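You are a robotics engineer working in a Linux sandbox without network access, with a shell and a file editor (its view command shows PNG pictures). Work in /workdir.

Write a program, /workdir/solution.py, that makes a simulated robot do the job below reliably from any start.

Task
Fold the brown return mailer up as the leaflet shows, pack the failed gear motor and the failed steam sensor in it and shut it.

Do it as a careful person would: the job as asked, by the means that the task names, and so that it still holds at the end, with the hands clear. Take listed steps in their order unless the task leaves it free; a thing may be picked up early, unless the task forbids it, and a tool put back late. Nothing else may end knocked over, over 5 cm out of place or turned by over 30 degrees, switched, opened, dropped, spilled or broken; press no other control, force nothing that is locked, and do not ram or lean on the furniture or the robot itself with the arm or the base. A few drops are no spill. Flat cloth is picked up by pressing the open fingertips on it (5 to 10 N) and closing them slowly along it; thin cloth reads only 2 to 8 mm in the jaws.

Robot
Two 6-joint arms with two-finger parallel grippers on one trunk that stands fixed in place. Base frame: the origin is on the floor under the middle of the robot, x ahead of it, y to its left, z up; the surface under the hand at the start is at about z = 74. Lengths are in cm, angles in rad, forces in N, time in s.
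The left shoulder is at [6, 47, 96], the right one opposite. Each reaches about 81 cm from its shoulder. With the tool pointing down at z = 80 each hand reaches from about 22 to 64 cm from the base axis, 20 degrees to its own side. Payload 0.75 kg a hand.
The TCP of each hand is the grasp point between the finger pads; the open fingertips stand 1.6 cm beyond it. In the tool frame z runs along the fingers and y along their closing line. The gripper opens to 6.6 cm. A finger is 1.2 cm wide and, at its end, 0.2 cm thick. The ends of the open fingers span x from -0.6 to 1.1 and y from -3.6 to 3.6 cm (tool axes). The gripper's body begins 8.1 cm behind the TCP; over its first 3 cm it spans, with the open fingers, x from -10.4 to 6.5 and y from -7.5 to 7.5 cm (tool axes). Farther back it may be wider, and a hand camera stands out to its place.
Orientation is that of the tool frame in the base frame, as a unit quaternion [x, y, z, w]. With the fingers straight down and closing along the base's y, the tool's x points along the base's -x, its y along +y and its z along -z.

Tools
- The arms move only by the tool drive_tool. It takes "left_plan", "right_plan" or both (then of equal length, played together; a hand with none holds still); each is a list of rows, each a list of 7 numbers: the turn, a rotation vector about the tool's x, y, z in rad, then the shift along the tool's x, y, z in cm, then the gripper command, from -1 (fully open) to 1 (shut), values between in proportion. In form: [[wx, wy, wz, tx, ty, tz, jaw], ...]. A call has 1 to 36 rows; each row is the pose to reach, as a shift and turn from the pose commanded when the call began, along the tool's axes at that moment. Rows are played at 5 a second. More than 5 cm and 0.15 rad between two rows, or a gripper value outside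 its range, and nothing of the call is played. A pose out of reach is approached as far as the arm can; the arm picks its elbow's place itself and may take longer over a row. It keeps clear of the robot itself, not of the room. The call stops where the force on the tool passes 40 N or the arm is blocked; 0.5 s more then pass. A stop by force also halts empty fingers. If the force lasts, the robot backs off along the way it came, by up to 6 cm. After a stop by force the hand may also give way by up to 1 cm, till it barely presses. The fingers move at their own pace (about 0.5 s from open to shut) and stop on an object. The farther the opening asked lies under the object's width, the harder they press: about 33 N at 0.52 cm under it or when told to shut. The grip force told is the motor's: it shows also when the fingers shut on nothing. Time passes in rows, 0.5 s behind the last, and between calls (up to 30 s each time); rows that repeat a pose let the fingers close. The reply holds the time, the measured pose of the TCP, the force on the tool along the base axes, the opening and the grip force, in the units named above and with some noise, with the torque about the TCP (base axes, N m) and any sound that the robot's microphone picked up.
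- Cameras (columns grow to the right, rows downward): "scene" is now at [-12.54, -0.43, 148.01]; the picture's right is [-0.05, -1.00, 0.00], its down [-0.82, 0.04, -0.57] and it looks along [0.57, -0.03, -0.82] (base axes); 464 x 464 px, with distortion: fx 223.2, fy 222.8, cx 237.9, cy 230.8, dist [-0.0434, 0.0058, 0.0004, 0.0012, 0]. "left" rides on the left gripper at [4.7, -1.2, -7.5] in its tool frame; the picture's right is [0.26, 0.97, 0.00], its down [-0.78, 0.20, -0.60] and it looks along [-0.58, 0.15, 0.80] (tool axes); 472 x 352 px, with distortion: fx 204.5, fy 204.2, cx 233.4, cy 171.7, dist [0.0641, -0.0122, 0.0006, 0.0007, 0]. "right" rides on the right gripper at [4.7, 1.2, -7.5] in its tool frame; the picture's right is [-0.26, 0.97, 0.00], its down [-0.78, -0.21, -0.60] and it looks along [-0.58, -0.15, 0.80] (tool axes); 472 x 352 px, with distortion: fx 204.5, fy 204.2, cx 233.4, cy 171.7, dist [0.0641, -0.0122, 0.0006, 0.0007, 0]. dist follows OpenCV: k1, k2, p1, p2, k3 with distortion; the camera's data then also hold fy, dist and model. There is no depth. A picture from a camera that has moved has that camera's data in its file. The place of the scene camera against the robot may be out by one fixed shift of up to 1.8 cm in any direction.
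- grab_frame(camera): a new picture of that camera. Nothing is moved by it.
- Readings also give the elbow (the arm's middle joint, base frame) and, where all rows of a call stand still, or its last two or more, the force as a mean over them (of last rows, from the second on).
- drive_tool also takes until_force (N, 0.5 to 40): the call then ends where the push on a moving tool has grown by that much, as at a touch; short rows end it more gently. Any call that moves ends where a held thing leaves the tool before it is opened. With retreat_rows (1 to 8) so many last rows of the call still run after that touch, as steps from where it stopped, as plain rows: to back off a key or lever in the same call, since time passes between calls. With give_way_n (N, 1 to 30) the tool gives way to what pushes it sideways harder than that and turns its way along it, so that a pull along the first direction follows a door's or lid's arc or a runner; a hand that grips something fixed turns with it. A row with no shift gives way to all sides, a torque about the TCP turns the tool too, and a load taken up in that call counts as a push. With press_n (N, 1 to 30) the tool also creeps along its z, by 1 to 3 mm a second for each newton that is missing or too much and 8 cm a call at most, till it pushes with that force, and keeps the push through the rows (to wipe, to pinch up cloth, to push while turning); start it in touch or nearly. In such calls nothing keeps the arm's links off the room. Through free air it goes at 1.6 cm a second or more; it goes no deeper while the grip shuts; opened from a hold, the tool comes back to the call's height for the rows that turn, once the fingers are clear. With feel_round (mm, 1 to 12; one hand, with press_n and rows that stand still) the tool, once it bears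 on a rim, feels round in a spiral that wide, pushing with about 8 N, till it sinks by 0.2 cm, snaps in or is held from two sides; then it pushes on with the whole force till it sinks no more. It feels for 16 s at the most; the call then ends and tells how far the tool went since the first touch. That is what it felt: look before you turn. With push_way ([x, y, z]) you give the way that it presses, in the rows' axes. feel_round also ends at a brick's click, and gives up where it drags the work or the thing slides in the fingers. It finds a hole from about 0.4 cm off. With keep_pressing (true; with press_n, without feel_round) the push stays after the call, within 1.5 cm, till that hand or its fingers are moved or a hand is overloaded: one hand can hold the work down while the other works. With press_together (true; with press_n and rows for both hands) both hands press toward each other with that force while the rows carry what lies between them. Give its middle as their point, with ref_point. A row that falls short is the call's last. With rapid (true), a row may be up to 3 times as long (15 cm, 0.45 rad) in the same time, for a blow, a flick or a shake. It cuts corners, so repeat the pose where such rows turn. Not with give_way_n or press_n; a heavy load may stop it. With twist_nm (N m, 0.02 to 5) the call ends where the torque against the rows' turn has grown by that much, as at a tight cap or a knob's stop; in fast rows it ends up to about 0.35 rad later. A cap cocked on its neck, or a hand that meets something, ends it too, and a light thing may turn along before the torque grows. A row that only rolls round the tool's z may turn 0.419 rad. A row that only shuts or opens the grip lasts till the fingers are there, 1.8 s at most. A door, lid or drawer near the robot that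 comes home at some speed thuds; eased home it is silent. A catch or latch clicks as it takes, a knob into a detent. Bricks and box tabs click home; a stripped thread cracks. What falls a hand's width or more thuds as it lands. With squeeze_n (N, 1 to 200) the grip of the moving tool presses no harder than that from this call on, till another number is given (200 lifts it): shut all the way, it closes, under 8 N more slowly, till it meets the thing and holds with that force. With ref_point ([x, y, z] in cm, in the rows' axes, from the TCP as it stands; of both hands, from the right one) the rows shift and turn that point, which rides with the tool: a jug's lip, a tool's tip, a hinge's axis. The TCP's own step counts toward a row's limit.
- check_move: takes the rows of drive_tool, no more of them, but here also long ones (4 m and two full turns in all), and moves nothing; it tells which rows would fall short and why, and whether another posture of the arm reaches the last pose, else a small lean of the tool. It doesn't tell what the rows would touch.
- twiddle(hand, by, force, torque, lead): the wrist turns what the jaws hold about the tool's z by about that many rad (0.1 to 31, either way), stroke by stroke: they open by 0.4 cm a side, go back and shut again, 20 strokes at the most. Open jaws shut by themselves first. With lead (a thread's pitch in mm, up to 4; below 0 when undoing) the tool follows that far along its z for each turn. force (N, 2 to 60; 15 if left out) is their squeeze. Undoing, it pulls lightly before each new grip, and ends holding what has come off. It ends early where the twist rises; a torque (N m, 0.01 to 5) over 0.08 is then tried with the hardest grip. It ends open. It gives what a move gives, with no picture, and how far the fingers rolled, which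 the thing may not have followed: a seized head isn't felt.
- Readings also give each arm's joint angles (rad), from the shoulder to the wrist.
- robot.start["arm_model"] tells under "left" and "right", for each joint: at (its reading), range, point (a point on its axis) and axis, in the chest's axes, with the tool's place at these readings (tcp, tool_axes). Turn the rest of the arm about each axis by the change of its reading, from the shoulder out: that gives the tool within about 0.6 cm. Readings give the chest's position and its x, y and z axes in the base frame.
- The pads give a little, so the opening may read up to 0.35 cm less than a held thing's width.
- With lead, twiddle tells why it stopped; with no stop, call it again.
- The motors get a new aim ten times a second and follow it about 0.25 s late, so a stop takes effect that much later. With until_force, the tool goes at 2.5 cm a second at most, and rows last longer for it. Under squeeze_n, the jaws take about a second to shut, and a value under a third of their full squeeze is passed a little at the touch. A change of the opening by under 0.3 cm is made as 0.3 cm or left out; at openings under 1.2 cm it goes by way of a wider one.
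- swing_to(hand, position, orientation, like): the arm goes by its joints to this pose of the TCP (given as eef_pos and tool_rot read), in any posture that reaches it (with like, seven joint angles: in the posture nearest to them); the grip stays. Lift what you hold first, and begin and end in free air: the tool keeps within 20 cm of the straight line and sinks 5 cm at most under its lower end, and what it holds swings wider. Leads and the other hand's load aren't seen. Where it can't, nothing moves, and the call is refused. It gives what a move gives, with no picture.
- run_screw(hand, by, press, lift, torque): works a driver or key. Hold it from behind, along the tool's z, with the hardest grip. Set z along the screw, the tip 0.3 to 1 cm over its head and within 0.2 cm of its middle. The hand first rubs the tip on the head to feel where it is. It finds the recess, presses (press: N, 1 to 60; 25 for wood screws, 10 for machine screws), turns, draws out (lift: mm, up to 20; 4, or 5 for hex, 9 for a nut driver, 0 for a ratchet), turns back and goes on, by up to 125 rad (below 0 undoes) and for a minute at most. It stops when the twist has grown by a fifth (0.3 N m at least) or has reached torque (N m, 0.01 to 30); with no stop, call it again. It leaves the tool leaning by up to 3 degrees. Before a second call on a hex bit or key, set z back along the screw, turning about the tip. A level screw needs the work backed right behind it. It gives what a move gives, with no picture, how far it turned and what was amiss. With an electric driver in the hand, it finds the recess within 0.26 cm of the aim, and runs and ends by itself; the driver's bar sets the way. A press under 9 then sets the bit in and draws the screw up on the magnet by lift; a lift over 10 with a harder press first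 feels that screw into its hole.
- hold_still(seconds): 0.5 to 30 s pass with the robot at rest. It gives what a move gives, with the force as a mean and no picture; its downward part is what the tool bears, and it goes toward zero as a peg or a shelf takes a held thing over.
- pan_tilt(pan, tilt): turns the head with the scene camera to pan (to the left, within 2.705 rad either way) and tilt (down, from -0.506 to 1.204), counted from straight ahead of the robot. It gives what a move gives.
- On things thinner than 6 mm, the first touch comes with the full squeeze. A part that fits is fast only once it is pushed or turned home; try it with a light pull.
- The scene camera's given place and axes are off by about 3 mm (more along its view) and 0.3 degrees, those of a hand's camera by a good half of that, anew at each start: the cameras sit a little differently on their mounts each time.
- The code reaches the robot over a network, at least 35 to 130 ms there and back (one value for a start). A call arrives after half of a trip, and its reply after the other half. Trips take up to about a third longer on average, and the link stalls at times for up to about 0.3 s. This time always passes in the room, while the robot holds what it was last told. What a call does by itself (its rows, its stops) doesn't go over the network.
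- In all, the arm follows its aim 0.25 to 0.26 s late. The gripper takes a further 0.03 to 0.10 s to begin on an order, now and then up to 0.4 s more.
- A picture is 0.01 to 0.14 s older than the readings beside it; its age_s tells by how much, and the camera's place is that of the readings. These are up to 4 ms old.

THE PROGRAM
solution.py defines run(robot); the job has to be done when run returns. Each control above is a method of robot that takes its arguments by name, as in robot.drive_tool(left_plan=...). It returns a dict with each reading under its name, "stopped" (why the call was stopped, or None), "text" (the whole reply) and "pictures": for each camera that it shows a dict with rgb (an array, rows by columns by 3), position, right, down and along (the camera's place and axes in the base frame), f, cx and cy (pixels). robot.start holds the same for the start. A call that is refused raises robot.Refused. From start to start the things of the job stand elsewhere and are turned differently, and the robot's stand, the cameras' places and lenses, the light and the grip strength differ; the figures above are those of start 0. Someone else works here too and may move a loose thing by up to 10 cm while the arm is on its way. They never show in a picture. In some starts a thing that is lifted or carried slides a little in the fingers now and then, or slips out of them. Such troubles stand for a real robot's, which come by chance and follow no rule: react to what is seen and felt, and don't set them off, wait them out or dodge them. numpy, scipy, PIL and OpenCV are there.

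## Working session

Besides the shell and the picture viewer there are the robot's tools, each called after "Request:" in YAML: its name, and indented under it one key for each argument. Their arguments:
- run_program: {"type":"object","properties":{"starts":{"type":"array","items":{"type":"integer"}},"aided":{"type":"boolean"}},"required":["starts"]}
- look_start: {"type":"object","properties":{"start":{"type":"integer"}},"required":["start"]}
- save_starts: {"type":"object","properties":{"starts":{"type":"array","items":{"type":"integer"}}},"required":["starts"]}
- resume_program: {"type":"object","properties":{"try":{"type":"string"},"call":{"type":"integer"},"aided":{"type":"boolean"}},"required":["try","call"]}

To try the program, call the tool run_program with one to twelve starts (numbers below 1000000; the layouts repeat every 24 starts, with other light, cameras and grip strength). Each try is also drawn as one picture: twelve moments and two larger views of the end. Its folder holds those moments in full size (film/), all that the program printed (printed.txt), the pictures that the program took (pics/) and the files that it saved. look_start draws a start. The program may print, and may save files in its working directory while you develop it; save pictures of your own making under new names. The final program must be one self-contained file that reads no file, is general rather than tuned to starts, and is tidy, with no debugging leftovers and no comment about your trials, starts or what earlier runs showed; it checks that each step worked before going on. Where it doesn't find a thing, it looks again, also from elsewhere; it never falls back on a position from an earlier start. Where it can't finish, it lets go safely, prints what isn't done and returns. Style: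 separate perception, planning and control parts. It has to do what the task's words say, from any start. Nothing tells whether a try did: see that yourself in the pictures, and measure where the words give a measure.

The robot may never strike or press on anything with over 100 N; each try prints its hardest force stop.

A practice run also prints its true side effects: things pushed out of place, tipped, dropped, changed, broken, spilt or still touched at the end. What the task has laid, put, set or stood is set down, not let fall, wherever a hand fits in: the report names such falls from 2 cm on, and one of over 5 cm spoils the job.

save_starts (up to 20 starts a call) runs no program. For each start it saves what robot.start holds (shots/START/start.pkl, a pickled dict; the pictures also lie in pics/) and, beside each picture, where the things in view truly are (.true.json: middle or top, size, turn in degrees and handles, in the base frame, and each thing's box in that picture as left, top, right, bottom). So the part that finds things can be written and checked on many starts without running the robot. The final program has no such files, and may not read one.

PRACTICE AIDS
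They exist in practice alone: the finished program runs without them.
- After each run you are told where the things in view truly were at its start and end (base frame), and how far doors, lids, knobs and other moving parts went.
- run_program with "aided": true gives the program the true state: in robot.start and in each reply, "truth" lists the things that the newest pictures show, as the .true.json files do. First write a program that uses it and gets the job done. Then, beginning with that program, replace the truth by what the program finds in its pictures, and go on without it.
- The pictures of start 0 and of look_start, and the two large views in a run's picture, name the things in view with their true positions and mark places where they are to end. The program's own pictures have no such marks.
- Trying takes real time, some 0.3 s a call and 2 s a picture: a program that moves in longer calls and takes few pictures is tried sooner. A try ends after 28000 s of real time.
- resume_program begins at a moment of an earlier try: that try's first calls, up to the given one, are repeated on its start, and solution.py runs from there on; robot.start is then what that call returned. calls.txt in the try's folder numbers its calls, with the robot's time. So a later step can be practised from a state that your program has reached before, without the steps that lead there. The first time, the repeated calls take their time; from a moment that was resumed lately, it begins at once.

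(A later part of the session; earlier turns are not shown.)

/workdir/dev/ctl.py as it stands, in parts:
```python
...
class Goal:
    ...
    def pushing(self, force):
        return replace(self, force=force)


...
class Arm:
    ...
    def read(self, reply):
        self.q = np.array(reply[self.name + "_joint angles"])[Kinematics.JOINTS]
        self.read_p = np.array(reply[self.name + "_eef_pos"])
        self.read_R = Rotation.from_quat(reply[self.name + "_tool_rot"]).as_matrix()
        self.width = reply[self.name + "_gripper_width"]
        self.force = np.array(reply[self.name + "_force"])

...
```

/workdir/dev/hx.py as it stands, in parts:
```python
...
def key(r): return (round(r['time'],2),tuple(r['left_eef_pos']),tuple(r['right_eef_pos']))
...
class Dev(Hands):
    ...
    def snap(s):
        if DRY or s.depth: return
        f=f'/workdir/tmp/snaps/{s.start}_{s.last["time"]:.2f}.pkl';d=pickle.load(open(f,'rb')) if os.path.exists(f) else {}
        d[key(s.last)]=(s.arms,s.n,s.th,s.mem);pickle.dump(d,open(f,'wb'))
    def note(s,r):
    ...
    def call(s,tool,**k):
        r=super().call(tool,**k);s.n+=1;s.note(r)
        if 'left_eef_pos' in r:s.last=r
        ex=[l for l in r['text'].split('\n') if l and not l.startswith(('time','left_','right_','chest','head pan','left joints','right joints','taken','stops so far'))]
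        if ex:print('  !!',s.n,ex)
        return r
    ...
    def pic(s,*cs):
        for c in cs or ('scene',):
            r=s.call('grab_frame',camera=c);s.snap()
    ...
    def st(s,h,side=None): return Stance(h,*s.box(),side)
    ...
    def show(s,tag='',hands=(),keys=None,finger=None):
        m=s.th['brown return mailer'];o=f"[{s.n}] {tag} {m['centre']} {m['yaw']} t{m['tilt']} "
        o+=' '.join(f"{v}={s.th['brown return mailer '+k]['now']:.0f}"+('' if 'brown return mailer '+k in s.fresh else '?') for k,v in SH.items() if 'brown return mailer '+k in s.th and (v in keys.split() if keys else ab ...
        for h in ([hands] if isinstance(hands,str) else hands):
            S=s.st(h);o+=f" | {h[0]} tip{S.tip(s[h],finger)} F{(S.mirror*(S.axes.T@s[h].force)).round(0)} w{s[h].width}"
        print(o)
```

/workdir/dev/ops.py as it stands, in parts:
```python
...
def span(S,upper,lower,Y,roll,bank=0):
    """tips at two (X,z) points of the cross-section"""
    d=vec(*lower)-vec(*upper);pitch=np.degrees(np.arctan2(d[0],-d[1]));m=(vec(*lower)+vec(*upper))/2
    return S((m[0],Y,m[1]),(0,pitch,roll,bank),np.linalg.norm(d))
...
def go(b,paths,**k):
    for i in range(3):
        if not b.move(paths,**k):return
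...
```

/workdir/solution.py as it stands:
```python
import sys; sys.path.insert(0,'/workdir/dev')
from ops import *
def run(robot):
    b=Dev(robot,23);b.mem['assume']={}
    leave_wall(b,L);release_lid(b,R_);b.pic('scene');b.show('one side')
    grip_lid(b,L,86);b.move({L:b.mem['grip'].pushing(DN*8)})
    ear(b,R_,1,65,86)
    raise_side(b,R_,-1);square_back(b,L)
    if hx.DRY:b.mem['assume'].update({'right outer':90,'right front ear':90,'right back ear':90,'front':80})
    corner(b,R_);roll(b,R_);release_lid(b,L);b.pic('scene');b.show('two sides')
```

Request:
resume_program:
  try: "059_start23"
  call: 187
  aided: true

```text
start 23: the program ran to its end; ended at 360 s after 46 calls; force stops 0; side effects: none; picture: runs/060_start23/film.png
truly, at the start (base frame, cm): brown return mailer middle [35.1, -1.9, 74.1], turned -82.0 degrees; failed gear motor middle [39.5, 29.3, 74.9], turned -104.0 degrees; brown return mailer inside top [35.5, -1.9, 74.3], turned -82.0 degrees; failed steam sensor middle [30.6, -28.9, 74.9], turned -89.0 degrees; brown return mailer right inner wall middle [37.6, -19.4, 74.1], turned to -0.0 degrees (shut 90.0, open 0.0); brown return mailer right wall top middle [37.2, -16.2, 74.1], turned to -0.0 degrees (shut 90.0, open 0.0); brown return mailer right outer wall middle [36.7, -13.0, 74.1], turned to -0.0 degrees (shut 90.0, open 0.0); brown return mailer right front ear middle [29.0, -13.0, 74.1], turned to -0.0 degrees (shut 90.0, open 0.0); brown return mailer right back ear middle [44.1, -10.8, 74.1], turned to 0.0 degrees (shut 90.0, open 0.0); brown return mailer left inner wall middle [32.6, 15.5, 74.1], turned to -0.0 degrees (shut 90.0, open 0.0); brown return mailer left wall top middle [33.0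, 12.4, 74.1], turned to -0.0 degrees (shut 90.0, open 0.0); brown return mailer left outer wall middle [33.5, 9.2, 74.1], turned to -0.0 degrees (shut 90.0, open 0.0); brown return mailer left front ear middle [26.1, 7.0, 74.1], turned to -0.0 degrees (shut 90.0, open 0.0); brown return mailer left back ear middle [41.2, 9.2, 74.1], turned to 0.0 degrees (shut 90.0, open 0.0); brown return mailer right lid wing middle [51.7, -8.9, 74.1], turned to 0.0 degrees (shut 90.0, open 0.0); brown return mailer front wall middle [27.4, -3.0, 74.1], turned to 0.0 degrees (shut 90.0, open 0.0)
truly, at the end (base frame, cm): brown return mailer middle [33.9, -0.7, 74.1], turned -93.0 degrees; failed gear motor middle [39.5, 29.3, 74.9], turned -104.0 degrees; brown return mailer inside top [34.3, -0.8, 74.3], turned -93.0 degrees; failed steam sensor middle [30.6, -28.9, 74.9], turned -89.0 degrees; brown return mailer right lid wing middle [38.7, -10.3, 84.7], turned to -1.0 degrees (shut 90.0, open 0.0); brown return mailer left lid wing middle [39.7, 8.3, 84.7], turned to -1.5 degrees (shut 90.0, open 0.0); brown return mailer right wall top middle [33.3, -12.6, 79.0], turned to 56.8 degrees (shut 90.0, open 0.0); brown return mailer right inner wall middle [33.4, -10.2, 80.8], turned to 39.3 degrees (shut 90.0, open 0.0); brown return mailer left wall top middle [34.3, 7.3, 80.0], turned to 80.6 degrees (shut 90.0, open 0.0); brown return mailer right outer wall middle [33.4, -10.9, 76.4], turned to 50.7 degrees (shut 90.0, open 0.0); brown return mailer left outer wall middle [34.3, 7.6, 77.1], turned to 89.6 degrees (shut 90.0, open 0.0); brown return mailer right back ear middle [36.3, -9.1, 77.0], turned to 84.9 degrees (shut 90.0, open 0.0); brown return mailer left inner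 wall middle [34.3, 6.9, 77.2], turned to 98.6 degrees (shut 90.0, open 0.0); brown return mailer left front ear middle [31.5, 7.4, 76.9], turned to 89.4 degrees (shut 90.0, open 0.0); brown return mailer left back ear middle [37.1, 7.1, 77.0], turned to 89.4 degrees (shut 90.0, open 0.0); brown return mailer tuck flap middle [39.5, -1.0, 91.9], turned to -0.0 degrees (shut 90.0, open 0.0)
truly, parts that move: brown return mailer right inner wall turns from 90 (shut) to 0 (open) degrees: -0 at the start, -0 to 76.3 on the way, 39.3 at the end; brown return mailer right wall top turns from 90 (shut) to 0 (open) degrees: -0 at the start, -0 to 98.1 on the way, 56.8 at the end; brown return mailer right outer wall turns from 90 (shut) to 0 (open) degrees: -0 at the start, -0 to 90.4 on the way, 50.7 at the end; brown return mailer right front ear turns from 90 (shut) to 0 (open) degrees: -0 at the start, -0 to -0 on the way, -0 at the end; brown return mailer right back ear turns from 90 (shut) to 0 (open) degrees: 0 at the start, 0 to 137.7 on the way, 84.9 at the end; brown return mailer left inner wall turns from 90 (shut) to 0 (open) degrees: -0 at the start, -0 to 99.3 on the way, 98.6 at the end; brown return mailer left wall top turns from 90 (shut) to 0 (open) degrees: -0 at the start, -0 to 87.8 on the way, 80.6 at the end; brown return mailer left outer wall turns from 90 (shut) to 0 (open) degrees: -0 at the start, -0 to 90.4 on the way, 89.6 at the end
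```

```bash
cd /workdir; dev/lg
```

```text
/workdir/runs/060_start23
snap (288.7, (33.5, 6.32, 76.95), (41.69, -8.54, 82.18)) (288.7, (33.52, 6.33, 76.94), (41.69, -8.54, 82.17)) 189
[190] open [35.1, -1.3, 74.2] -90.0 t1 F=88 B=86 L=-6 lfe=89 rfe=81? lbe=89 rbe=71 lo=90 lt=81 li=99 | l tip[ 7.67 -1.19  1.49] F[ 2. -0.  2.] w2.52
[191] free [34.7, -1.2, 74.8] -91.0 t7 F=88 B=88 L=-2 lfe=89? rfe=81? lbe=89 rbe=71 lo=90? lt=81 li=99? | l tip[19.82 -0.23 15.9 ] F[-4.  4. -2.] w6.59
[192] released [34.7, -1.5, 74.1] -89.0 t0 F=88? B=88? L=-2? lfe=89 rfe=81? lbe=89 rbe=71 lo=90 lt=81 li=99 rw=-1 | r tip[19.83 -0.74 15.83] F[ 0.  0. -4.] w6.59
[193] one side [34.7, -1.5, 74.1] -89.0 t0 F=88? B=88? L=-2? lfe=89 rfe=81? lbe=89 rbe=71 lo=90 lt=81 li=99 rw=-1
[196] grip [34.7, -1.5, 74.3] -89.0 t2 F=88 B=88 lfe=89 rfe=81? lbe=89 rbe=71 lo=90 lt=81 li=99 rw=-1 | l tip[5.76 5.34 6.85] F[ 3. -3.  4.] w0.18
[199] upright [34.8, -1.9, 74.5] -89.0 t2 F=88 B=88 lfe=89 rfe=81? lbe=89 rbe=71 lo=90 lt=81 li=99 rw=-1 | l tip[5.86 5.38 6.94] F[-1.  1.  2.] w0.18
[202] ear [34.8, -1.8, 74.3] -89.0 t2 F=88? B=88 lfe=89? rfe=81? lbe=89 rbe=71 lo=90 lt=81 li=99 rw=-1 | r tip[10.8   2.78  2.47] F[ 3. -4.  4.] w0.0
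[203] ear 120 [34.8, -1.8, 74.3] -89.0 t2 F=88? B=88 lfe=89 rfe=81? lbe=89 rbe=114 lo=90 lt=81 li=99 rw=-1 | r tip[6.73 1.64 2.54] F[-3.  4. -7.] w0.0
[204] ear 142 [34.8, -1.8, 74.3] -89.0 t2 F=88? B=88 lfe=89 rfe=81? lbe=89 rbe=138 lo=90 lt=81 li=99 rw=-1 | r tip[5.94 2.8  2.8 ] F[ 4. -4.  4.] w0.0
[205] off [34.8, -1.8, 74.3] -89.0 t2 F=88? B=88 lfe=89? rfe=81? lbe=89 rbe=74 lo=90 lt=81 li=99 rw=-1 | r tip[12.52  2.37  4.32] F[-3.  5. -5.] w0.0
[208] lifted [34.9, -1.6, 75.9] -89.0 t1 F=88 B=89 L=-3 lfe=89 rfe=81? lbe=89 rbe=74? lo=90 lt=81 li=99 rw=-1? | l tip[5.86 5.09 8.56] F[-0.  1. -4.] w0.18
[211] under [35.1, -1.5, 76.1] -89.0 t1 F=88? B=89 L=-3 lfe=89 rfe=81? lbe=89 rbe=74? lo=90 lt=81 li=99 rw=-1? | r tip[19.71 -1.07  0.45] F[ 3. -4.  3.] w0.0
[213] down [35.2, -1.3, 74.3] -89.0 t2 F=88? B=89 lfe=89 rfe=81? lbe=89 rbe=74? lo=90 lt=81 li=99 ro=8 rt=6 ri=5 rw=-1? | l tip[5.74 5.33 6.85] F[ 5. -4. 12.] w0.18
[214] up [35.2, -1.3, 74.2] -90.0 t0 F=88? B=87 lfe=89? rfe=81? lbe=89 rbe=88 lo=90 lt=81 li=99 ro=76 rt=18 ri=6 | r tip[ 9.5  -1.04  8.85] F[ 3. -4.  3.] w0.0
[215] at stop [34.4, -1.1, 74.2] -90.0 t0 F=88? B=91 L=-7 lfe=89? rfe=81? lbe=89 rbe=89 lo=90 lt=81 li=99 ro=76 rt=16 ri=4 | l tip[5.75 4.86 6.84] F[-3. 10.  6.] w0.18
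[216] square [34.3, -1.1, 74.8] -91.0 t8 F=88? B=91 L=-5 lfe=89? rfe=81? lbe=89 rbe=89 lo=90 lt=81 li=99 ro=76 rt=16 ri=4 | l tip[5.83 5.66 6.8 ] F[ 3. -2. 12.] w0.18
[217] corner (7.0, -2.6, 9.0) (10.5, -3.6, 4.6) lower [10.84 -3.37  4.52] [34.1, -1.0, 74.6] -91.0 t5 F=88? B=88 L=-5 lfe=89 rfe=81? lbe=89 rbe=90 lo=90 lt=81 li=99 ro=90 rt=23 ri=7 | r tip[ 7.39 -2.18  8.96] F[2. 2. 4.] w5.77
[218] corner (6.6, -3.2, 8.8) (9.3, -7.0, 4.3) lower [ 9.71 -6.61  4.17] [34.0, -0.9, 74.5] -92.0 t5 F=88? B=88 L=-5 lfe=89 rfe=81? lbe=89 rbe=90 lo=90 lt=81 li=99 ro=90 rt=30 ri=10 | r tip[ 7.3  -2.5   8.58] F[-2.  4. -5.] w6.33
[219] corner (6.3, -3.0, 8.6) (7.3, -7.0, 4.0) lower [ 7.65 -6.97  3.78] [34.0, -0.9, 74.6] -92.0 t5 F=88 B=88 L=-5 lfe=89? rfe=81? lbe=89 rbe=90 lo=90 lt=81 li=99 ro=90 rt=35 ri=11 | r tip[ 6.8  -2.49  8.51] F[-0.  0.  3.] w6.33
[220] corner (6.2, -2.2, 8.6) (7.3, -5.5, 3.9) lower [ 7.5  -5.32  3.97] [34.1, -1.0, 74.5] -92.0 t4 F=90 B=87 L=-5 lfe=89? rfe=81? lbe=89 rbe=90 lo=90 lt=81 li=99 ro=90 rt=35 ri=10 | r tip[ 6.57 -1.7   8.58] F[ 6. -7.  7.] w5.77
[221] corner (4.8, -2.2, 7.8) (7.3, -5.5, 3.4) lower [ 7.55 -5.29  3.49] [34.1, -1.0, 74.4] -92.0 t3 F=91 B=86 L=-5 lfe=89? rfe=81? lbe=89 rbe=90 lo=90 lt=81 li=99 ro=90 rt=57 ri=10 | r tip[ 5.22 -1.62  7.93] F[ 5. -4. -1.] w6.1
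[222] corner (4.4, -2.6, 6.2) (7.3, -5.5, 2.8) lower [ 7.33 -5.29  2.89] [34.2, -1.0, 74.3] -91.0 t1 F=91 B=84 L=-5 lfe=89? rfe=81? lbe=89 rbe=90 lo=90 lt=81 li=99 ro=90 rt=81 ri=10 | r tip[ 4.59 -2.27  6.32] F[ 3. -4.  1.] w5.33
[223] corner (4.6, -3.0, 5.0) (7.3, -5.5, 2.3) lower [ 7.38 -5.24  2.34] [34.2, -1.1, 74.2] -91.0 t1 F=91 B=84 L=-6 lfe=89? rfe=81? lbe=89 rbe=90 lo=90 lt=81 li=99 ro=90 rt=95 ri=15 | r tip[ 4.67 -2.61  5.1 ] F[ 4. -6.  7.] w4.62
[224] corner (4.6, -3.2, 5.0) (9.3, -5.8, 2.3) lower [ 9.4  -5.53  2.27] [34.2, -1.1, 74.2] -91.0 t1 F=91 B=85 L=-6 lfe=89? rfe=81? lbe=89 rbe=90 lo=90 lt=81 li=99 ro=90 rt=96 ri=17 | r tip[ 4.7  -2.82  5.01] F[-1.  1. -1.] w6.03
[225] corner (4.5, -2.6, 4.8) (9.2, -3.5, 2.5) lower [ 9.33 -3.82  2.31] [34.2, -1.1, 74.2] -91.0 t1 F=91 B=85 L=-6 lfe=89? rfe=81? lbe=89 rbe=90 lo=90 lt=81 li=99 ro=90 rt=97 ri=21 | r tip[ 4.54 -2.88  4.61] F[ 5. -4.  4.] w5.37
[226] roll (4.3, 4.3) [34.2, -1.1, 74.3] -91.0 t1 F=91 B=85 L=-6 lfe=89? rfe=81? lbe=89 rbe=90 lo=90 lt=81 li=99 ro=90 rt=98 ri=26 | r tip[ 4.22 -2.23  4.12] F[ 7. -7.  4.] w4.4
[227] roll (5.0, 3.3) [34.3, -1.1, 74.3] -91.0 t2 F=91 B=86 L=-6 lfe=89? rfe=81? lbe=89 rbe=90 lo=90 lt=81 li=99 ro=90 rt=98 ri=45 | r tip[ 5.01 -1.95  3.16] F[ 8. -6.  3.] w3.4
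  !! 228 ['stopped in row 2 (right hand): the held thing left the tool; the commanded pose is now the measured one']
[229] roll (6.2, 2.9) [34.3, -1.0, 74.3] -91.0 t2 F=90 B=86 L=-5 lfe=89? rfe=81? lbe=89 rbe=90 lo=90 lt=81 li=99 ro=90 rt=98 ri=62 | r tip[ 6.12 -1.81  2.96] F[ 5. -3.  0.] w2.26
[230] bear [34.5, -0.8, 74.1] -92.0 t0 F=90 B=86 L=-7 lfe=89? rfe=81? lbe=89 rbe=90 lo=90 lt=81 li=99 ro=90 rt=91 ri=70 | r tip[ 7.34 -1.79  2.54] F[12. -6. 14.] w2.11
[231] click [34.5, -0.8, 74.1] -92.0 t0 F=90 B=86 L=-7 lfe=89? rfe=81? lbe=89 rbe=90 lo=90 lt=81 li=99 ro=90 rt=87 ri=76 | r tip[ 7.36 -1.76  2.54] F[14. -7. 12.] w2.0
[232] open [34.5, -0.8, 74.1] -92.0 t0 F=90 B=86 L=-7 lfe=89? rfe=81? lbe=89 rbe=90 lo=90 lt=81 li=99 ro=90 rt=92 ri=69 | r tip[ 7.24 -1.75  2.29] F[ 7. -3.  2.] w2.37
[233] free [33.8, -1.1, 75.0] -91.0 t9 F=89 B=89 L=-2 lfe=89 rfe=81? lbe=89 rbe=90? lo=90 lt=81 li=99 ro=90? rt=57 ri=69? | r tip[19.45  0.19 15.56] F[-4.  5. -2.] w6.59
[234] released [33.9, -0.7, 74.1] -93.0 t0 F=89? B=89? L=-2? lfe=89 rfe=81? lbe=89 rbe=85 lo=90 lt=81 li=99 ro=51 rt=57 ri=39 lw=-2 | l tip[19.81 -0.79 15.8 ] F[-1.  2. -4.] w6.55
[235] two sides [33.9, -0.7, 74.1] -93.0 t0 F=89? B=89? L=-1 lfe=89 rfe=81? lbe=89 rbe=85 lo=90 lt=81 li=99 ro=51 rt=57? ri=39 lw=-2
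```

```bash
cd /workdir; cat runs/059_start23/log.txt; cat runs/059_start23/solution.py; cat runs/058_start23/log.txt | tail -12
```

```text
snap (277.2, (32.78, 6.0, 78.31), (41.68, -8.51, 82.15)) (277.2, (32.81, 6.01, 78.31), (41.66, -8.53, 82.17)) 177
[178] w 1.9 [35.0, -1.2, 74.1] -91.0 t0 F=83 B=83 L=-4 lfe=92 rfe=81 lbe=90 rbe=71 lo=90 lt=88 li=76 | l tip[ 6.41 -1.9   2.69] F[-3. -0. 12.] w2.0
[179] w 1.55 [35.0, -1.2, 74.1] -91.0 t0 F=82 B=83 L=-4 lfe=90 rfe=81 lbe=90 rbe=71 lo=90 lt=80 li=87 | l tip[ 6.64 -1.9   2.73] F[ 0. -4. 17.] w1.74
[180] w 1.22 [35.0, -1.2, 74.1] -91.0 t0 F=82 B=83 L=-4 lfe=90 rfe=81 lbe=90 rbe=71 lo=90 lt=74 li=96 | l tip[ 6.87 -1.84  2.71] F[ 1. -4. 22.] w1.48
[181] w 1.22 [35.0, -1.2, 74.1] -91.0 t0 F=82 B=83 L=-4 lfe=90 rfe=81 lbe=90 rbe=71 lo=90 lt=74 li=96 | l tip[ 6.87 -1.82  2.67] F[ 4. -7. 28.] w1.48
  !! 182 ['heard: click', 'stopped in row 3 (left hand): the held thing left the tool; the commanded pose is now the measured one']
[183] w 0.9 [35.0, -1.2, 74.1] -91.0 t0 F=87 B=84 L=-5 lfe=90 rfe=81 lbe=90 rbe=71 lo=90 lt=81 li=99 | l tip[ 7.48 -1.74  2.34] F[ 14. -11.  25.] w0.81
[184] w 0.9 [35.1, -1.2, 74.1] -91.0 t0 F=87 B=84 L=-5 lfe=90 rfe=81 lbe=90 rbe=71 lo=90 lt=81 li=99 | l tip[ 7.45 -1.81  2.33] F[ 15. -11.  28.] w0.81
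[187] open [35.1, -1.3, 74.2] -90.0 t1 F=88 B=86 L=-5 lfe=89 rfe=81 lbe=89 rbe=71 lo=90 lt=81 li=99 | l tip[ 7.74 -1.18  1.49] F[ 6. -2.  2.] w3.03
import sys; sys.path.insert(0,'/workdir/dev')
from ops import *
def run(robot):
    b=Dev(robot,23);h=L;S=b.st(h);Y=-1.5
    for w,z in((1.9,2.7),(1.55,2.4),(1.22,2.1),(1.22,1.8),(0.9,1.5),(0.9,1.2)):
        go(b,{h:[span(S,(8.5-w,z),(8.5,z),Y,-90,16).pushing(DN*4)]*2},step=0.2);b.show(f'w {w}',h,finger=(-1,0,0))
    b.pic('scene',h)
    g=span(S,(6,1.5),(9,1.5),Y,-90,16)
    go(b,{h:[g]*3});b.show('open',h)
    b.pic('scene',h)
[169] corner (6.2, -2.2, 8.6) (7.3, -5.5, 3.9) lower [ 7.34 -5.27  4.02] [34.7, -1.0, 74.2] -90.0 t0 F=89 B=85 L=-5 lfe=90 rfe=81 lbe=90 rbe=71 lo=90 lt=30 li=11 | l tip[ 6.29 -1.97  8.77] F[ 3. -4.  5.] w5.88
[170] corner (4.8, -2.2, 7.8) (7.3, -5.5, 3.4) lower [ 7.45 -5.03  3.61] [34.7, -1.0, 74.1] -90.0 t0 F=93 B=84 L=-5 lfe=90 rfe=81 lbe=90 rbe=71 lo=90 lt=46 li=16 | l tip[ 5.13 -1.78  7.93] F[ 4. -2. -2.] w5.88
[171] corner (4.4, -2.6, 6.2) (7.3, -5.5, 2.8) lower [ 7.42 -5.03  3.19] [34.7, -1.0, 74.1] -90.0 t0 F=93 B=84 L=-5 lfe=90 rfe=81 lbe=90 rbe=71 lo=90 lt=68 li=20 | l tip[ 4.63 -2.18  6.59] F[ 7. -4.  6.] w5.25
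[172] corner (4.6, -3.0, 5.0) (7.3, -5.5, 2.3) lower [ 7.52 -5.    2.27] [34.9, -1.1, 74.1] -91.0 t0 F=87 B=84 L=-5 lfe=90 rfe=81 lbe=90 rbe=71 lo=90 lt=80 li=38 | l tip[ 4.9  -2.74  5.01] F[ 4. -3.  5.] w4.59
[173] corner (4.6, -3.2, 5.0) (9.3, -5.8, 2.3) lower [ 9.29 -5.83  2.08] [34.9, -1.1, 74.1] -91.0 t0 F=82 B=84 L=-4 lfe=88 rfe=81 lbe=89 rbe=71 lo=86 lt=82 li=36 | l tip[ 4.61 -3.48  4.85] F[ 3. -2.  1.] w6.07
[174] corner (4.5, -2.6, 4.8) (9.2, -3.5, 2.5) lower [ 9.06 -3.99  2.3 ] [34.9, -1.1, 74.1] -91.0 t0 F=82 B=84 L=-4 lfe=89 rfe=81 lbe=89 rbe=71 lo=87 lt=83 li=38 | l tip[ 4.46 -3.46  4.54] F[ 4. -4.  4.] w5.22
[175] roll (4.3, 4.3) [34.9, -1.1, 74.2] -91.0 t0 F=82 B=83 L=-4 lfe=92 rfe=81 lbe=89 rbe=71 lo=90 lt=86 li=39 | l tip[ 4.33 -2.41  4.03] F[ 7. -6.  3.] w4.25
[176] roll (5.0, 3.3) [35.0, -1.1, 74.2] -91.0 t0 F=82 B=83 L=-4 lfe=93 rfe=81 lbe=90 rbe=71 lo=90 lt=87 li=54 | l tip[ 4.97 -2.14  3.16] F[ 9. -6.  2.] w3.4
[177] roll (6.1, 2.9) [35.0, -1.2, 74.1] -91.0 t0 F=82 B=83 L=-4 lfe=93 rfe=81 lbe=90 rbe=71 lo=90 lt=88 li=72 | l tip[ 6.15 -1.92  2.85] F[ 8. -5.  4.] w2.26
[178] roll (7.1, 2.8) [35.0, -1.2, 74.1] -91.0 t0 F=82 B=83 L=-4 lfe=90 rfe=81 lbe=90 rbe=71 lo=90 lt=76 li=94 | l tip[ 6.84 -1.93  2.86] F[-5.  1. -1.] w1.52
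[179] click [35.0, -1.2, 74.1] -91.0 t0 F=82 B=83 L=-4 lfe=90 rfe=81 lbe=90 rbe=71 lo=90 lt=69 li=111 | l tip[ 7.96 -1.9   2.89] F[-7.  2.  0.] w0.81
[181] open [35.0, -1.2, 74.2] -91.0 t0 F=81 B=83 L=-4 lfe=89 rfe=81 lbe=89 rbe=71 lo=89 lt=68 li=94 | l tip[ 7.94 -1.9   2.9 ] F[ 2. -0.  1.] w3.03
```

View /workdir/runs/060_start23/film.png

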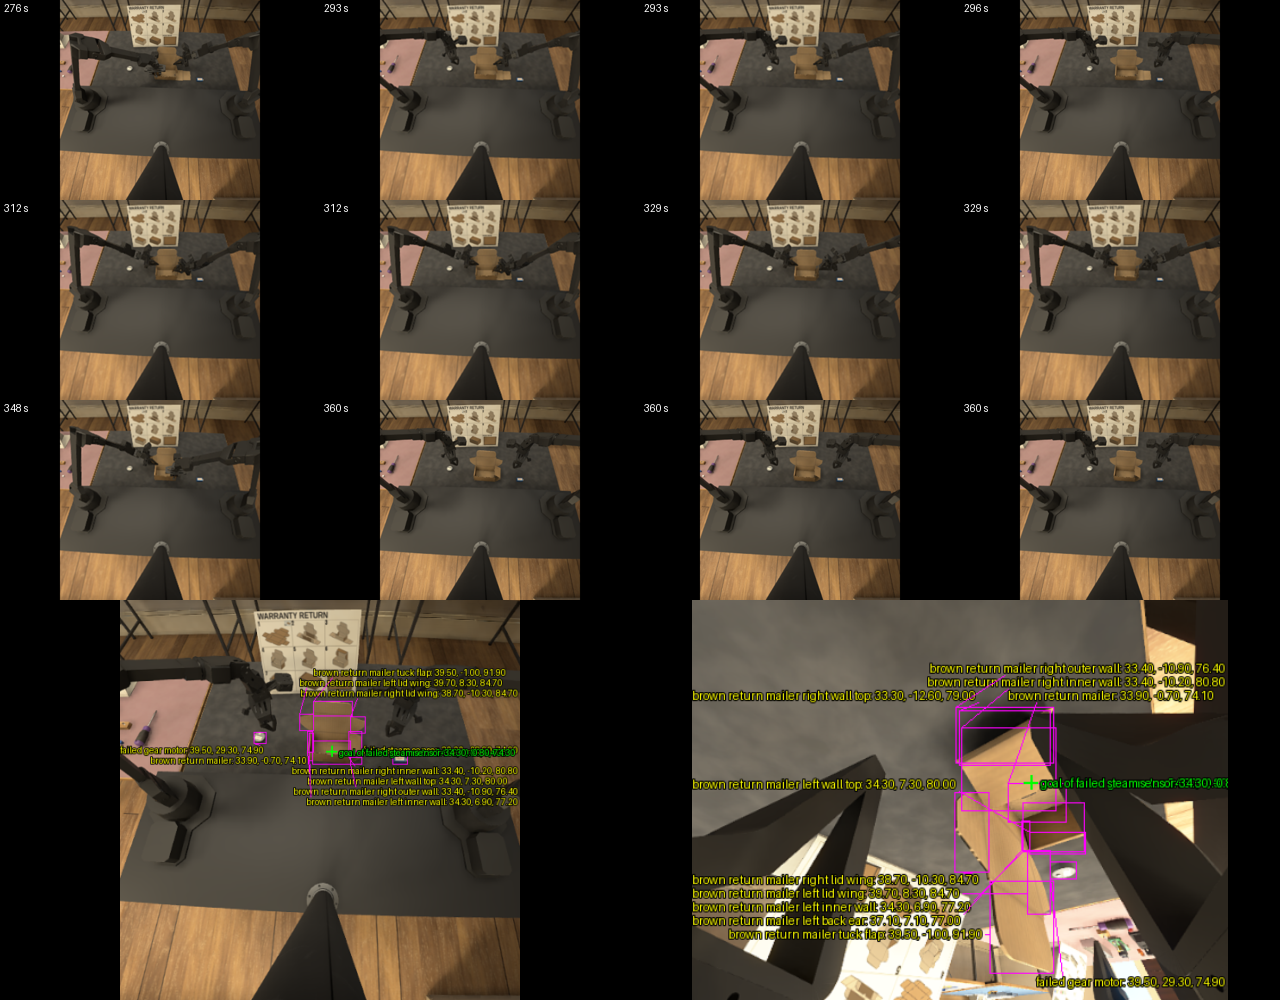

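```bash
cd /workdir; sed -i 's|w{s\[h\].width}"|w{s[h].width} g{s.last[h+'"'"'_grip_force'"'"']:.0f}"|' dev/hx.py; tail -4 dev/hx.py; grep -n "^22[5-9]\|^23[0-2]" runs/060_start23/calls.txt | cut -c1-220; cat > solution.py <<'E'
import sys; sys.path.insert(0,'/workdir/dev')
from ops import *
def run(robot):
    b=Dev(robot,23);h=R_;S=b.st(h);Y=-1.5
    b.show('begin',h,finger=(-1,0,0))
    for w,z in((1.9,2.9),(1.55,2.9),(1.25,2.9),(1.25,2.4),(1.25,2.0),(0.9,1.7),(0.9,1.4)):
        go(b,{h:[span(S,(8.5-w,z),(8.5,z),Y,-90,16).pushing(DN*2)]*2},step=0.2);b.show(f'w {w}',h,finger=(-1,0,0))
    b.pic('scene',h)
    g=span(S,(6.5,1.7),(9,1.7),Y,-90,16)
    go(b,{h:[g]*3});b.show('open',h)
    b.pic('scene',h)
E
cat dev/pre; cat dev/dry.py
```

```text
        o+=' '.join(f"{v}={s.th['brown return mailer '+k]['now']:.0f}"+('' if 'brown return mailer '+k in s.fresh else '?') for k,v in SH.items() if 'brown return mailer '+k in s.th and (v in keys.split() if keys else abs(s.th['brown return mailer '+k]['now'])>1))
        for h in ([hands] if isinstance(hands,str) else hands):
            S=s.st(h);o+=f" | {h[0]} tip{S.tip(s[h],finger)} F{(S.mirror*(S.axes.T@s[h].force)).round(0)} w{s[h].width} g{s.last[h+'_grip_force']:.0f}"
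        print(o)
225:225 346.2 s drive_tool
226:226 347.8 s drive_tool
227:227 348.6 s drive_tool
228:228 350.7 s drive_tool
229:229 352.7 s drive_tool
230:230 353.7 s drive_tool
231:231 356.9 s drive_tool
232:232 360.4 s drive_tool
#!/bin/bash
# pre RUN CALL : dry run from there
cd /workdir; d=$(ls -d runs/$1_*|head -1); s=${d##*start}
W=${W-1} python dev/dry.py $s $(grep "^$2 " $d/calls.txt | cut -d' ' -f2) $2 2>&1 | grep -v '^\[' | grep -v '^snap'
"""dry.py START [TIME]: kinematic dry run of solution.py (from a snapshot if TIME is given)"""
import sys;sys.path.insert(0,'/workdir/dev')
import os;os.chdir('/workdir/tmp')
from hx import *
import hx,ctl,json,runpy
from scipy.spatial.transform import Rotation as Rot
class Fake:
    class Refused(Exception):pass
    def __init__(s,n,t=None):
        s.start=pickle.load(open(f'/workdir/shots/{n}/start.pkl','rb'));th={}
        for f in glob.glob(f'/workdir/shots/{n}/pics/*.true.json'):
            for x in json.load(open(f))['things']: th[x['name']]=x
        s.K={h:Kinematics(s.start['arm_model'][h],vec(0,0,96)) for h in SIDE}
        if t:
            d=pickle.load(open(f'/workdir/tmp/snaps/{n}_{t:.2f}.pkl','rb'));k=min(list(d)[::-1],key=lambda x:abs(d[x][1]-int(sys.argv[3])) if len(sys.argv)>3 else 0);arms,_,th,_=d[k];s.start['time']=k[0]
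            for h,a in arms.items():
                s.start[h+'_eef_pos']=list(a.read_p);s.start[h+'_tool_rot']=list(Rot.from_matrix(a.read_R).as_quat());s.start[h+'_joint angles']=list(np.insert(a.q,2,0));s.start[h+'_gripper_width']=a.width
        for k in SH: th.setdefault('brown return mailer '+k,{'name':'brown return mailer '+k,'now':0.})
        s.start['truth']=list(th.values());s.r=dict(s.start);s.r['text']='';s.n=0;s.now={};s.k={}
        s.c={h:(np.array(s.r[h+'_eef_pos']),Rot.from_quat(s.r[h+'_tool_rot']).as_matrix()) for h in s.K}
    def check(s,h,p,R,jaw,q,sing=True):
        a=s.dev[h];D,t=a.kin.displacement(q,a.offset);P=(p+hand_pts(jaw)@R.T)@D.T+t;s.now[h]=P;m=[]
        if ((P[:,0]<17.8)&(P[:,2]<84)).any():m.append('platform')
        if P[HAND_BODY0:,2].min()<74.3:m.append('table')
        if OTHER[h] in s.now:
            d=np.linalg.norm(P[:,None]-s.now[OTHER[h]][None],axis=2).min()
            if d<1.5:m.append(f'hands{d:.0f}')
        if sing and abs(q[4])<0.15:m.append('wrist singular')
        k=(s.dev.n,tuple(m))
        if m and k!=s.k.get(h):builtins.print('   CHECK call',s.dev.n+1,h,m,p,q)
        s.k[h]=k
    def drive_tool(s,**k):
        H=[h for h in s.K if h+'_plan' in k];N=len(k[H[0]+'_plan']);c0=dict(s.c);pr={h:np.zeros(7) for h in H}
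        for i in range(N):
            for h in H:
                p0,R0=c0[h];q=np.array(s.r[h+'_joint angles'])[Kinematics.JOINTS];r=np.array(k[h+'_plan'][i]);p=p0+R0@r[3:6];R=R0@from_rotvec(r[:3]);q,e=s.K[h].solve(p,R,q)
                if np.linalg.norm(r[3:6]-pr[h][3:6])>5 or np.linalg.norm(rotvec(from_rotvec(pr[h][:3]).T@from_rotvec(r[:3])))>0.15:builtins.print('ROW TOO LONG',h,s.dev.n+1,i,r-pr[h])
                pr[h]=r;r=r.copy()
                if 'press_n' in k and r[6]>0.99 and s.r[h+'_gripper_width']>5:r[6]=-0.85
                s.check(h,p,R,r[6],q);s.c[h]=(p,R);s.r[h+'_joint angles']=list(np.insert(q,2,0));s.r[h+'_gripper_width']=round((1-r[6])*3.3,2)
        for h in H:
            p,R=s.c[h];q=np.array(s.r[h+'_joint angles'])[Kinematics.JOINTS]
            if 'press_n' in k: s.dev[h].lag*=0
            else:
                D,t=s.K[h].displacement(q,-s.dev[h].lag);p=D@p+t;R=D@R;s.r[h+'_joint angles']=list(np.insert(q-s.dev[h].lag,2,0))
            s.r[h+'_eef_pos']=list(p);s.r[h+'_tool_rot']=list(Rot.from_matrix(R).as_quat())
        s.r['time']+=0.5+0.2*N
        return dict(s.r)
    def swing_to(s,hand,position,orientation,like):
        h=hand;q0=np.array(s.r[h+'_joint angles'])[Kinematics.JOINTS];q1=np.array(like)[Kinematics.JOINTS];P=[]
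        for u in np.linspace(0,1,20):
            q=q0+(q1-q0)*u;p,R,_=s.K[h].chain(q);P.append(p);s.check(h,p,R,1-s.r[h+'_gripper_width']/3.3,np.where(np.arange(6)==4,1,q) if 0 else q,False)
        builtins.print('   swing',h,np.degrees(q0).round(),np.degrees(q1).round(),'box',np.min(P,0).round(),np.max(P,0).round())
        s.r[h+'_joint angles']=list(like);s.r[h+'_eef_pos']=position;s.r[h+'_tool_rot']=orientation;s.c[h]=(np.array(position),Rot.from_quat(orientation).as_matrix());s.r['time']+=3
        return dict(s.r)
    def __getattr__(s,n): return lambda **k: dict(s.r,pictures=s.start['pictures'])
hx.DRY=True
f=Fake(int(sys.argv[1]),float(sys.argv[2]) if len(sys.argv)>2 else None)
_i=Dev.__init__
def init(s,*a,**k): _i(s,*a,**k);f.dev=s
Dev.__init__=init
runpy.run_path('/workdir/solution.py')['run'](f);print('time',f.r['time'])
```

```bash
cd /workdir; python - <<'E'
import re
s=open('dev/hx.py').read()
s=s.replace("d[key(s.last)]=(s.arms,s.n,s.th,s.mem)","d[key(s.last)]=(s.arms,getattr(s,'nlast',s.n),s.th,s.mem)")
s=s.replace("if 'left_eef_pos' in r:s.last=r","if 'left_eef_pos' in r and tool!='grab_frame':s.last=r;s.nlast=s.n")
open('dev/hx.py','w').write(s)
E
sed -i 's/b=Dev(robot,23);h=R_/b=Dev(robot,23);b.n=227;h=R_/' solution.py; dev/pre 060 227
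```

```text
   watch 228 right: right front ear/f:-0.2@1.0 right inner/f:-0.2@2.0 front/f:-0.1@2.0 right outer/f:0.0@1.0 right top/f:0.2@2.0
   watch 229 right: right inner/f:-0.3@2.0 right front ear/f:-0.2@1.0 front/f:-0.1@2.0 right outer/f:0.0@1.0 right top/f:0.2@2.0
   watch 230 right: right inner/f:-0.4@2.0 right front ear/f:-0.2@1.0 front/f:-0.1@2.0 right outer/f:0.0@1.0 right top/f:0.2@2.0
   watch 231 right: right inner/f:-0.4@1.0 front/f:-0.4@1.0 right front ear/f:-0.2@1.0 right outer/f:0.0@1.0 right top/f:0.3@2.0
   watch 232 right: front/f:-0.6@1.0 right inner/f:-0.5@1.0 right front ear/f:-0.2@1.0 right outer/f:0.0@1.0 right top/f:0.3@2.0
   watch 233 right: front/f:-0.8@2.0 right inner/f:-0.6@2.0 right front ear/f:-0.2@2.0 right outer/f:0.0@2.0 right top/f:0.2@1.0
   watch 234 right: front/f:-1.0@2.0 right inner/f:-0.6@1.0 right front ear/f:-0.2@1.0 right outer/f:0.0@1.0 right top/f:0.2@1.0
   watch 237 right: front/f:-0.8@1.0 right inner/f:-0.4@2.0 right front ear/f:0.2@1.0
time 357.20000000000005
```

Request:
resume_program:
  try: "060_start23"
  call: 227
  aided: true

```text
start 23: the program ran to its end; ended at 362 s after 13 calls; force stops 0; side effects: wr box back is still touched; wr box lid is still touched; wr box front is still touched; picture: runs/061_start23/film.png
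truly, at the start (base frame, cm): brown return mailer middle [35.1, -1.9, 74.1], turned -82.0 degrees; failed gear motor middle [39.5, 29.3, 74.9], turned -104.0 degrees; brown return mailer inside top [35.5, -1.9, 74.3], turned -82.0 degrees; failed steam sensor middle [30.6, -28.9, 74.9], turned -89.0 degrees; brown return mailer right inner wall middle [37.6, -19.4, 74.1], turned to -0.0 degrees (shut 90.0, open 0.0); brown return mailer right wall top middle [37.2, -16.2, 74.1], turned to -0.0 degrees (shut 90.0, open 0.0); brown return mailer right outer wall middle [36.7, -13.0, 74.1], turned to -0.0 degrees (shut 90.0, open 0.0); brown return mailer right front ear middle [29.0, -13.0, 74.1], turned to -0.0 degrees (shut 90.0, open 0.0); brown return mailer right back ear middle [44.1, -10.8, 74.1], turned to 0.0 degrees (shut 90.0, open 0.0); brown return mailer left inner wall middle [32.6, 15.5, 74.1], turned to -0.0 degrees (shut 90.0, open 0.0); brown return mailer left wall top middle [33.0, 12.4, 74.1], turned to -0.0 degrees (shut 90.0, open 0.0); brown return mailer left outer wall middle [33.5, 9.2, 74.1], turned to -0.0 degrees (shut 90.0, open 0.0); brown return mailer left front ear middle [26.1, 7.0, 74.1], turned to -0.0 degrees (shut 90.0, open 0.0); brown return mailer left back ear middle [41.2, 9.2, 74.1], turned to 0.0 degrees (shut 90.0, open 0.0); brown return mailer right lid wing middle [51.7, -8.9, 74.1], turned to 0.0 degrees (shut 90.0, open 0.0); brown return mailer front wall middle [27.4, -3.0, 74.1], turned to 0.0 degrees (shut 90.0, open 0.0)
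truly, at the end (base frame, cm): brown return mailer middle [34.5, -0.9, 74.2], turned -92.0 degrees; failed gear motor middle [39.5, 29.3, 74.9], turned -104.0 degrees; brown return mailer inside top [34.9, -0.9, 74.4], turned -92.0 degrees; failed steam sensor middle [30.6, -28.9, 74.9], turned -89.0 degrees; brown return mailer right front ear middle [31.5, -8.8, 77.0], turned to 89.4 degrees (shut 90.0, open 0.0); brown return mailer right outer wall middle [34.3, -9.2, 77.1], turned to 89.6 degrees (shut 90.0, open 0.0); brown return mailer right inner wall middle [34.3, -8.5, 77.3], turned to 99.3 degrees (shut 90.0, open 0.0); brown return mailer right wall top middle [34.3, -8.9, 80.1], turned to 79.9 degrees (shut 90.0, open 0.0); brown return mailer left lid wing middle [40.9, 8.2, 84.6], turned to 0.1 degrees (shut 90.0, open 0.0); brown return mailer left wall top middle [34.9, 7.1, 80.1], turned to 80.6 degrees (shut 90.0, open 0.0); brown return mailer left inner wall middle [34.8, 6.8, 77.3], turned to 98.6 degrees (shut 90.0, open 0.0); brown return mailer left outer wall middle [34.9, 7.5, 77.1], turned to 89.6 degrees (shut 90.0, open 0.0); brown return mailer lid middle [40.6, -1.1, 84.6], turned to -7.4 degrees (shut 90.0, open 0.0); brown return mailer back wall middle [39.6, -1.0, 77.1], turned to 87.5 degrees (shut 90.0, open 0.0); brown return mailer front wall middle [29.6, -0.7, 77.1], turned to 89.3 degrees (shut 90.0, open 0.0); brown return mailer left front ear middle [32.0, 7.2, 77.0], turned to 89.4 degrees (shut 90.0, open 0.0)
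truly, parts that move: brown return mailer right inner wall turns from 90 (shut) to 0 (open) degrees: -0 at the start, -0 to 102.1 on the way, 99.3 at the end; brown return mailer right wall top turns from 90 (shut) to 0 (open) degrees: -0 at the start, -0 to 98.1 on the way, 79.9 at the end; brown return mailer right outer wall turns from 90 (shut) to 0 (open) degrees: -0 at the start, -0 to 90.4 on the way, 89.6 at the end; brown return mailer right front ear turns from 90 (shut) to 0 (open) degrees: -0 at the start, -0 to 89.8 on the way, 89.4 at the end; brown return mailer right back ear turns from 90 (shut) to 0 (open) degrees: 0 at the start, 0 to 137.7 on the way, 89.8 at the end; brown return mailer left inner wall turns from 90 (shut) to 0 (open) degrees: -0 at the start, -0 to 98.6 on the way, 98.6 at the end; brown return mailer left wall top turns from 90 (shut) to 0 (open) degrees: -0 at the start, -0 to 80.6 on the way, 80.6 at the end; brown return mailer left outer wall turns from 90 (shut) to 0 (open) degrees: -0 at the start, -0 to 89.6 on the way, 89.6 at the end
```

```bash
cd /workdir; dev/lg
```

```text
/workdir/runs/061_start23
snap (348.6, (39.63, 6.04, 81.03), (32.11, -8.98, 78.37)) (348.6, (39.65, 6.05, 81.01), (32.11, -8.99, 78.37)) 229
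[227] begin [34.3, -1.0, 74.3] -91.0 t2 F=90 B=86 L=-5 lfe=89? rfe=81? lbe=89 rbe=90 lo=90 lt=81 li=99 ro=90 rt=98 ri=62 | r tip[ 6.11 -1.81  2.96] F[ 5. -1.  0.] w2.26 g4
[228] w 1.9 [34.4, -0.9, 74.3] -91.0 t2 F=90 B=86 L=-5 lfe=89? rfe=81? lbe=89 rbe=89 lo=90 lt=81 li=99 ro=89 rt=94 ri=68 | r tip[ 6.42 -1.79  2.93] F[-2.  1. -0.] w2.04 g13
[229] w 1.55 [34.4, -0.9, 74.2] -91.0 t1 F=90 B=85 L=-6 lfe=89? rfe=81? lbe=89 rbe=89 lo=90 lt=81 li=99 ro=89 rt=81 ri=87 | r tip[ 6.86 -1.78  2.85] F[-9.  4.  0.] w1.66 g10
[230] w 1.25 [34.5, -0.9, 74.2] -91.0 t0 F=90 B=85 L=-6 lfe=89? rfe=81? lbe=89 rbe=89 lo=90 lt=81 li=99 ro=89 rt=72 ri=101 | r tip[ 7.2  -1.91  2.8 ] F[-8.  3. -1.] w1.29 g6
[231] w 1.25 [34.5, -1.0, 74.1] -91.0 t0 F=90 B=85 L=-6 lfe=89? rfe=81? lbe=89 rbe=90 lo=90 lt=81 li=99 ro=90 rt=72 ri=102 | r tip[ 7.05 -1.86  2.59] F[ 0. -1. 12.] w1.33 g7
[232] w 1.25 [34.5, -1.0, 74.1] -91.0 t0 F=90 B=85 L=-6 lfe=89? rfe=81? lbe=89 rbe=89 lo=90 lt=81 li=99 ro=89 rt=72 ri=102 | r tip[ 7.09 -1.79  2.25] F[ 3. -2. 12.] w1.33 g7
  !! 233 ['heard: click', 'stopped in row 3 (right hand): the held thing left the tool; the commanded pose is now the measured one']
[234] w 0.9 [34.5, -0.9, 74.1] -91.0 t0 F=90 B=86 L=-7 lfe=89? rfe=81? lbe=89 rbe=90 lo=90 lt=81 li=99 ro=90 rt=80 ri=100 | r tip[ 7.56 -1.68  2.07] F[ 7. -3. 12.] w0.89 g10
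[235] w 0.9 [34.6, -0.9, 74.1] -91.0 t0 F=90 B=86 L=-7 lfe=89? rfe=81? lbe=89 rbe=90 lo=90 lt=81 li=99 ro=90 rt=80 ri=100 | r tip[ 7.53 -1.75  1.97] F[ 7. -4. 16.] w0.89 g11
[238] open [34.5, -0.9, 74.2] -92.0 t1 F=89 B=88 L=-7 lfe=89 rfe=89 lbe=89? rbe=90? lo=90 lt=81 li=99 ro=90 rt=80 ri=99 | r tip[ 8.04 -1.41  1.65] F[ 6. -1.  1.] w2.48 g0
```

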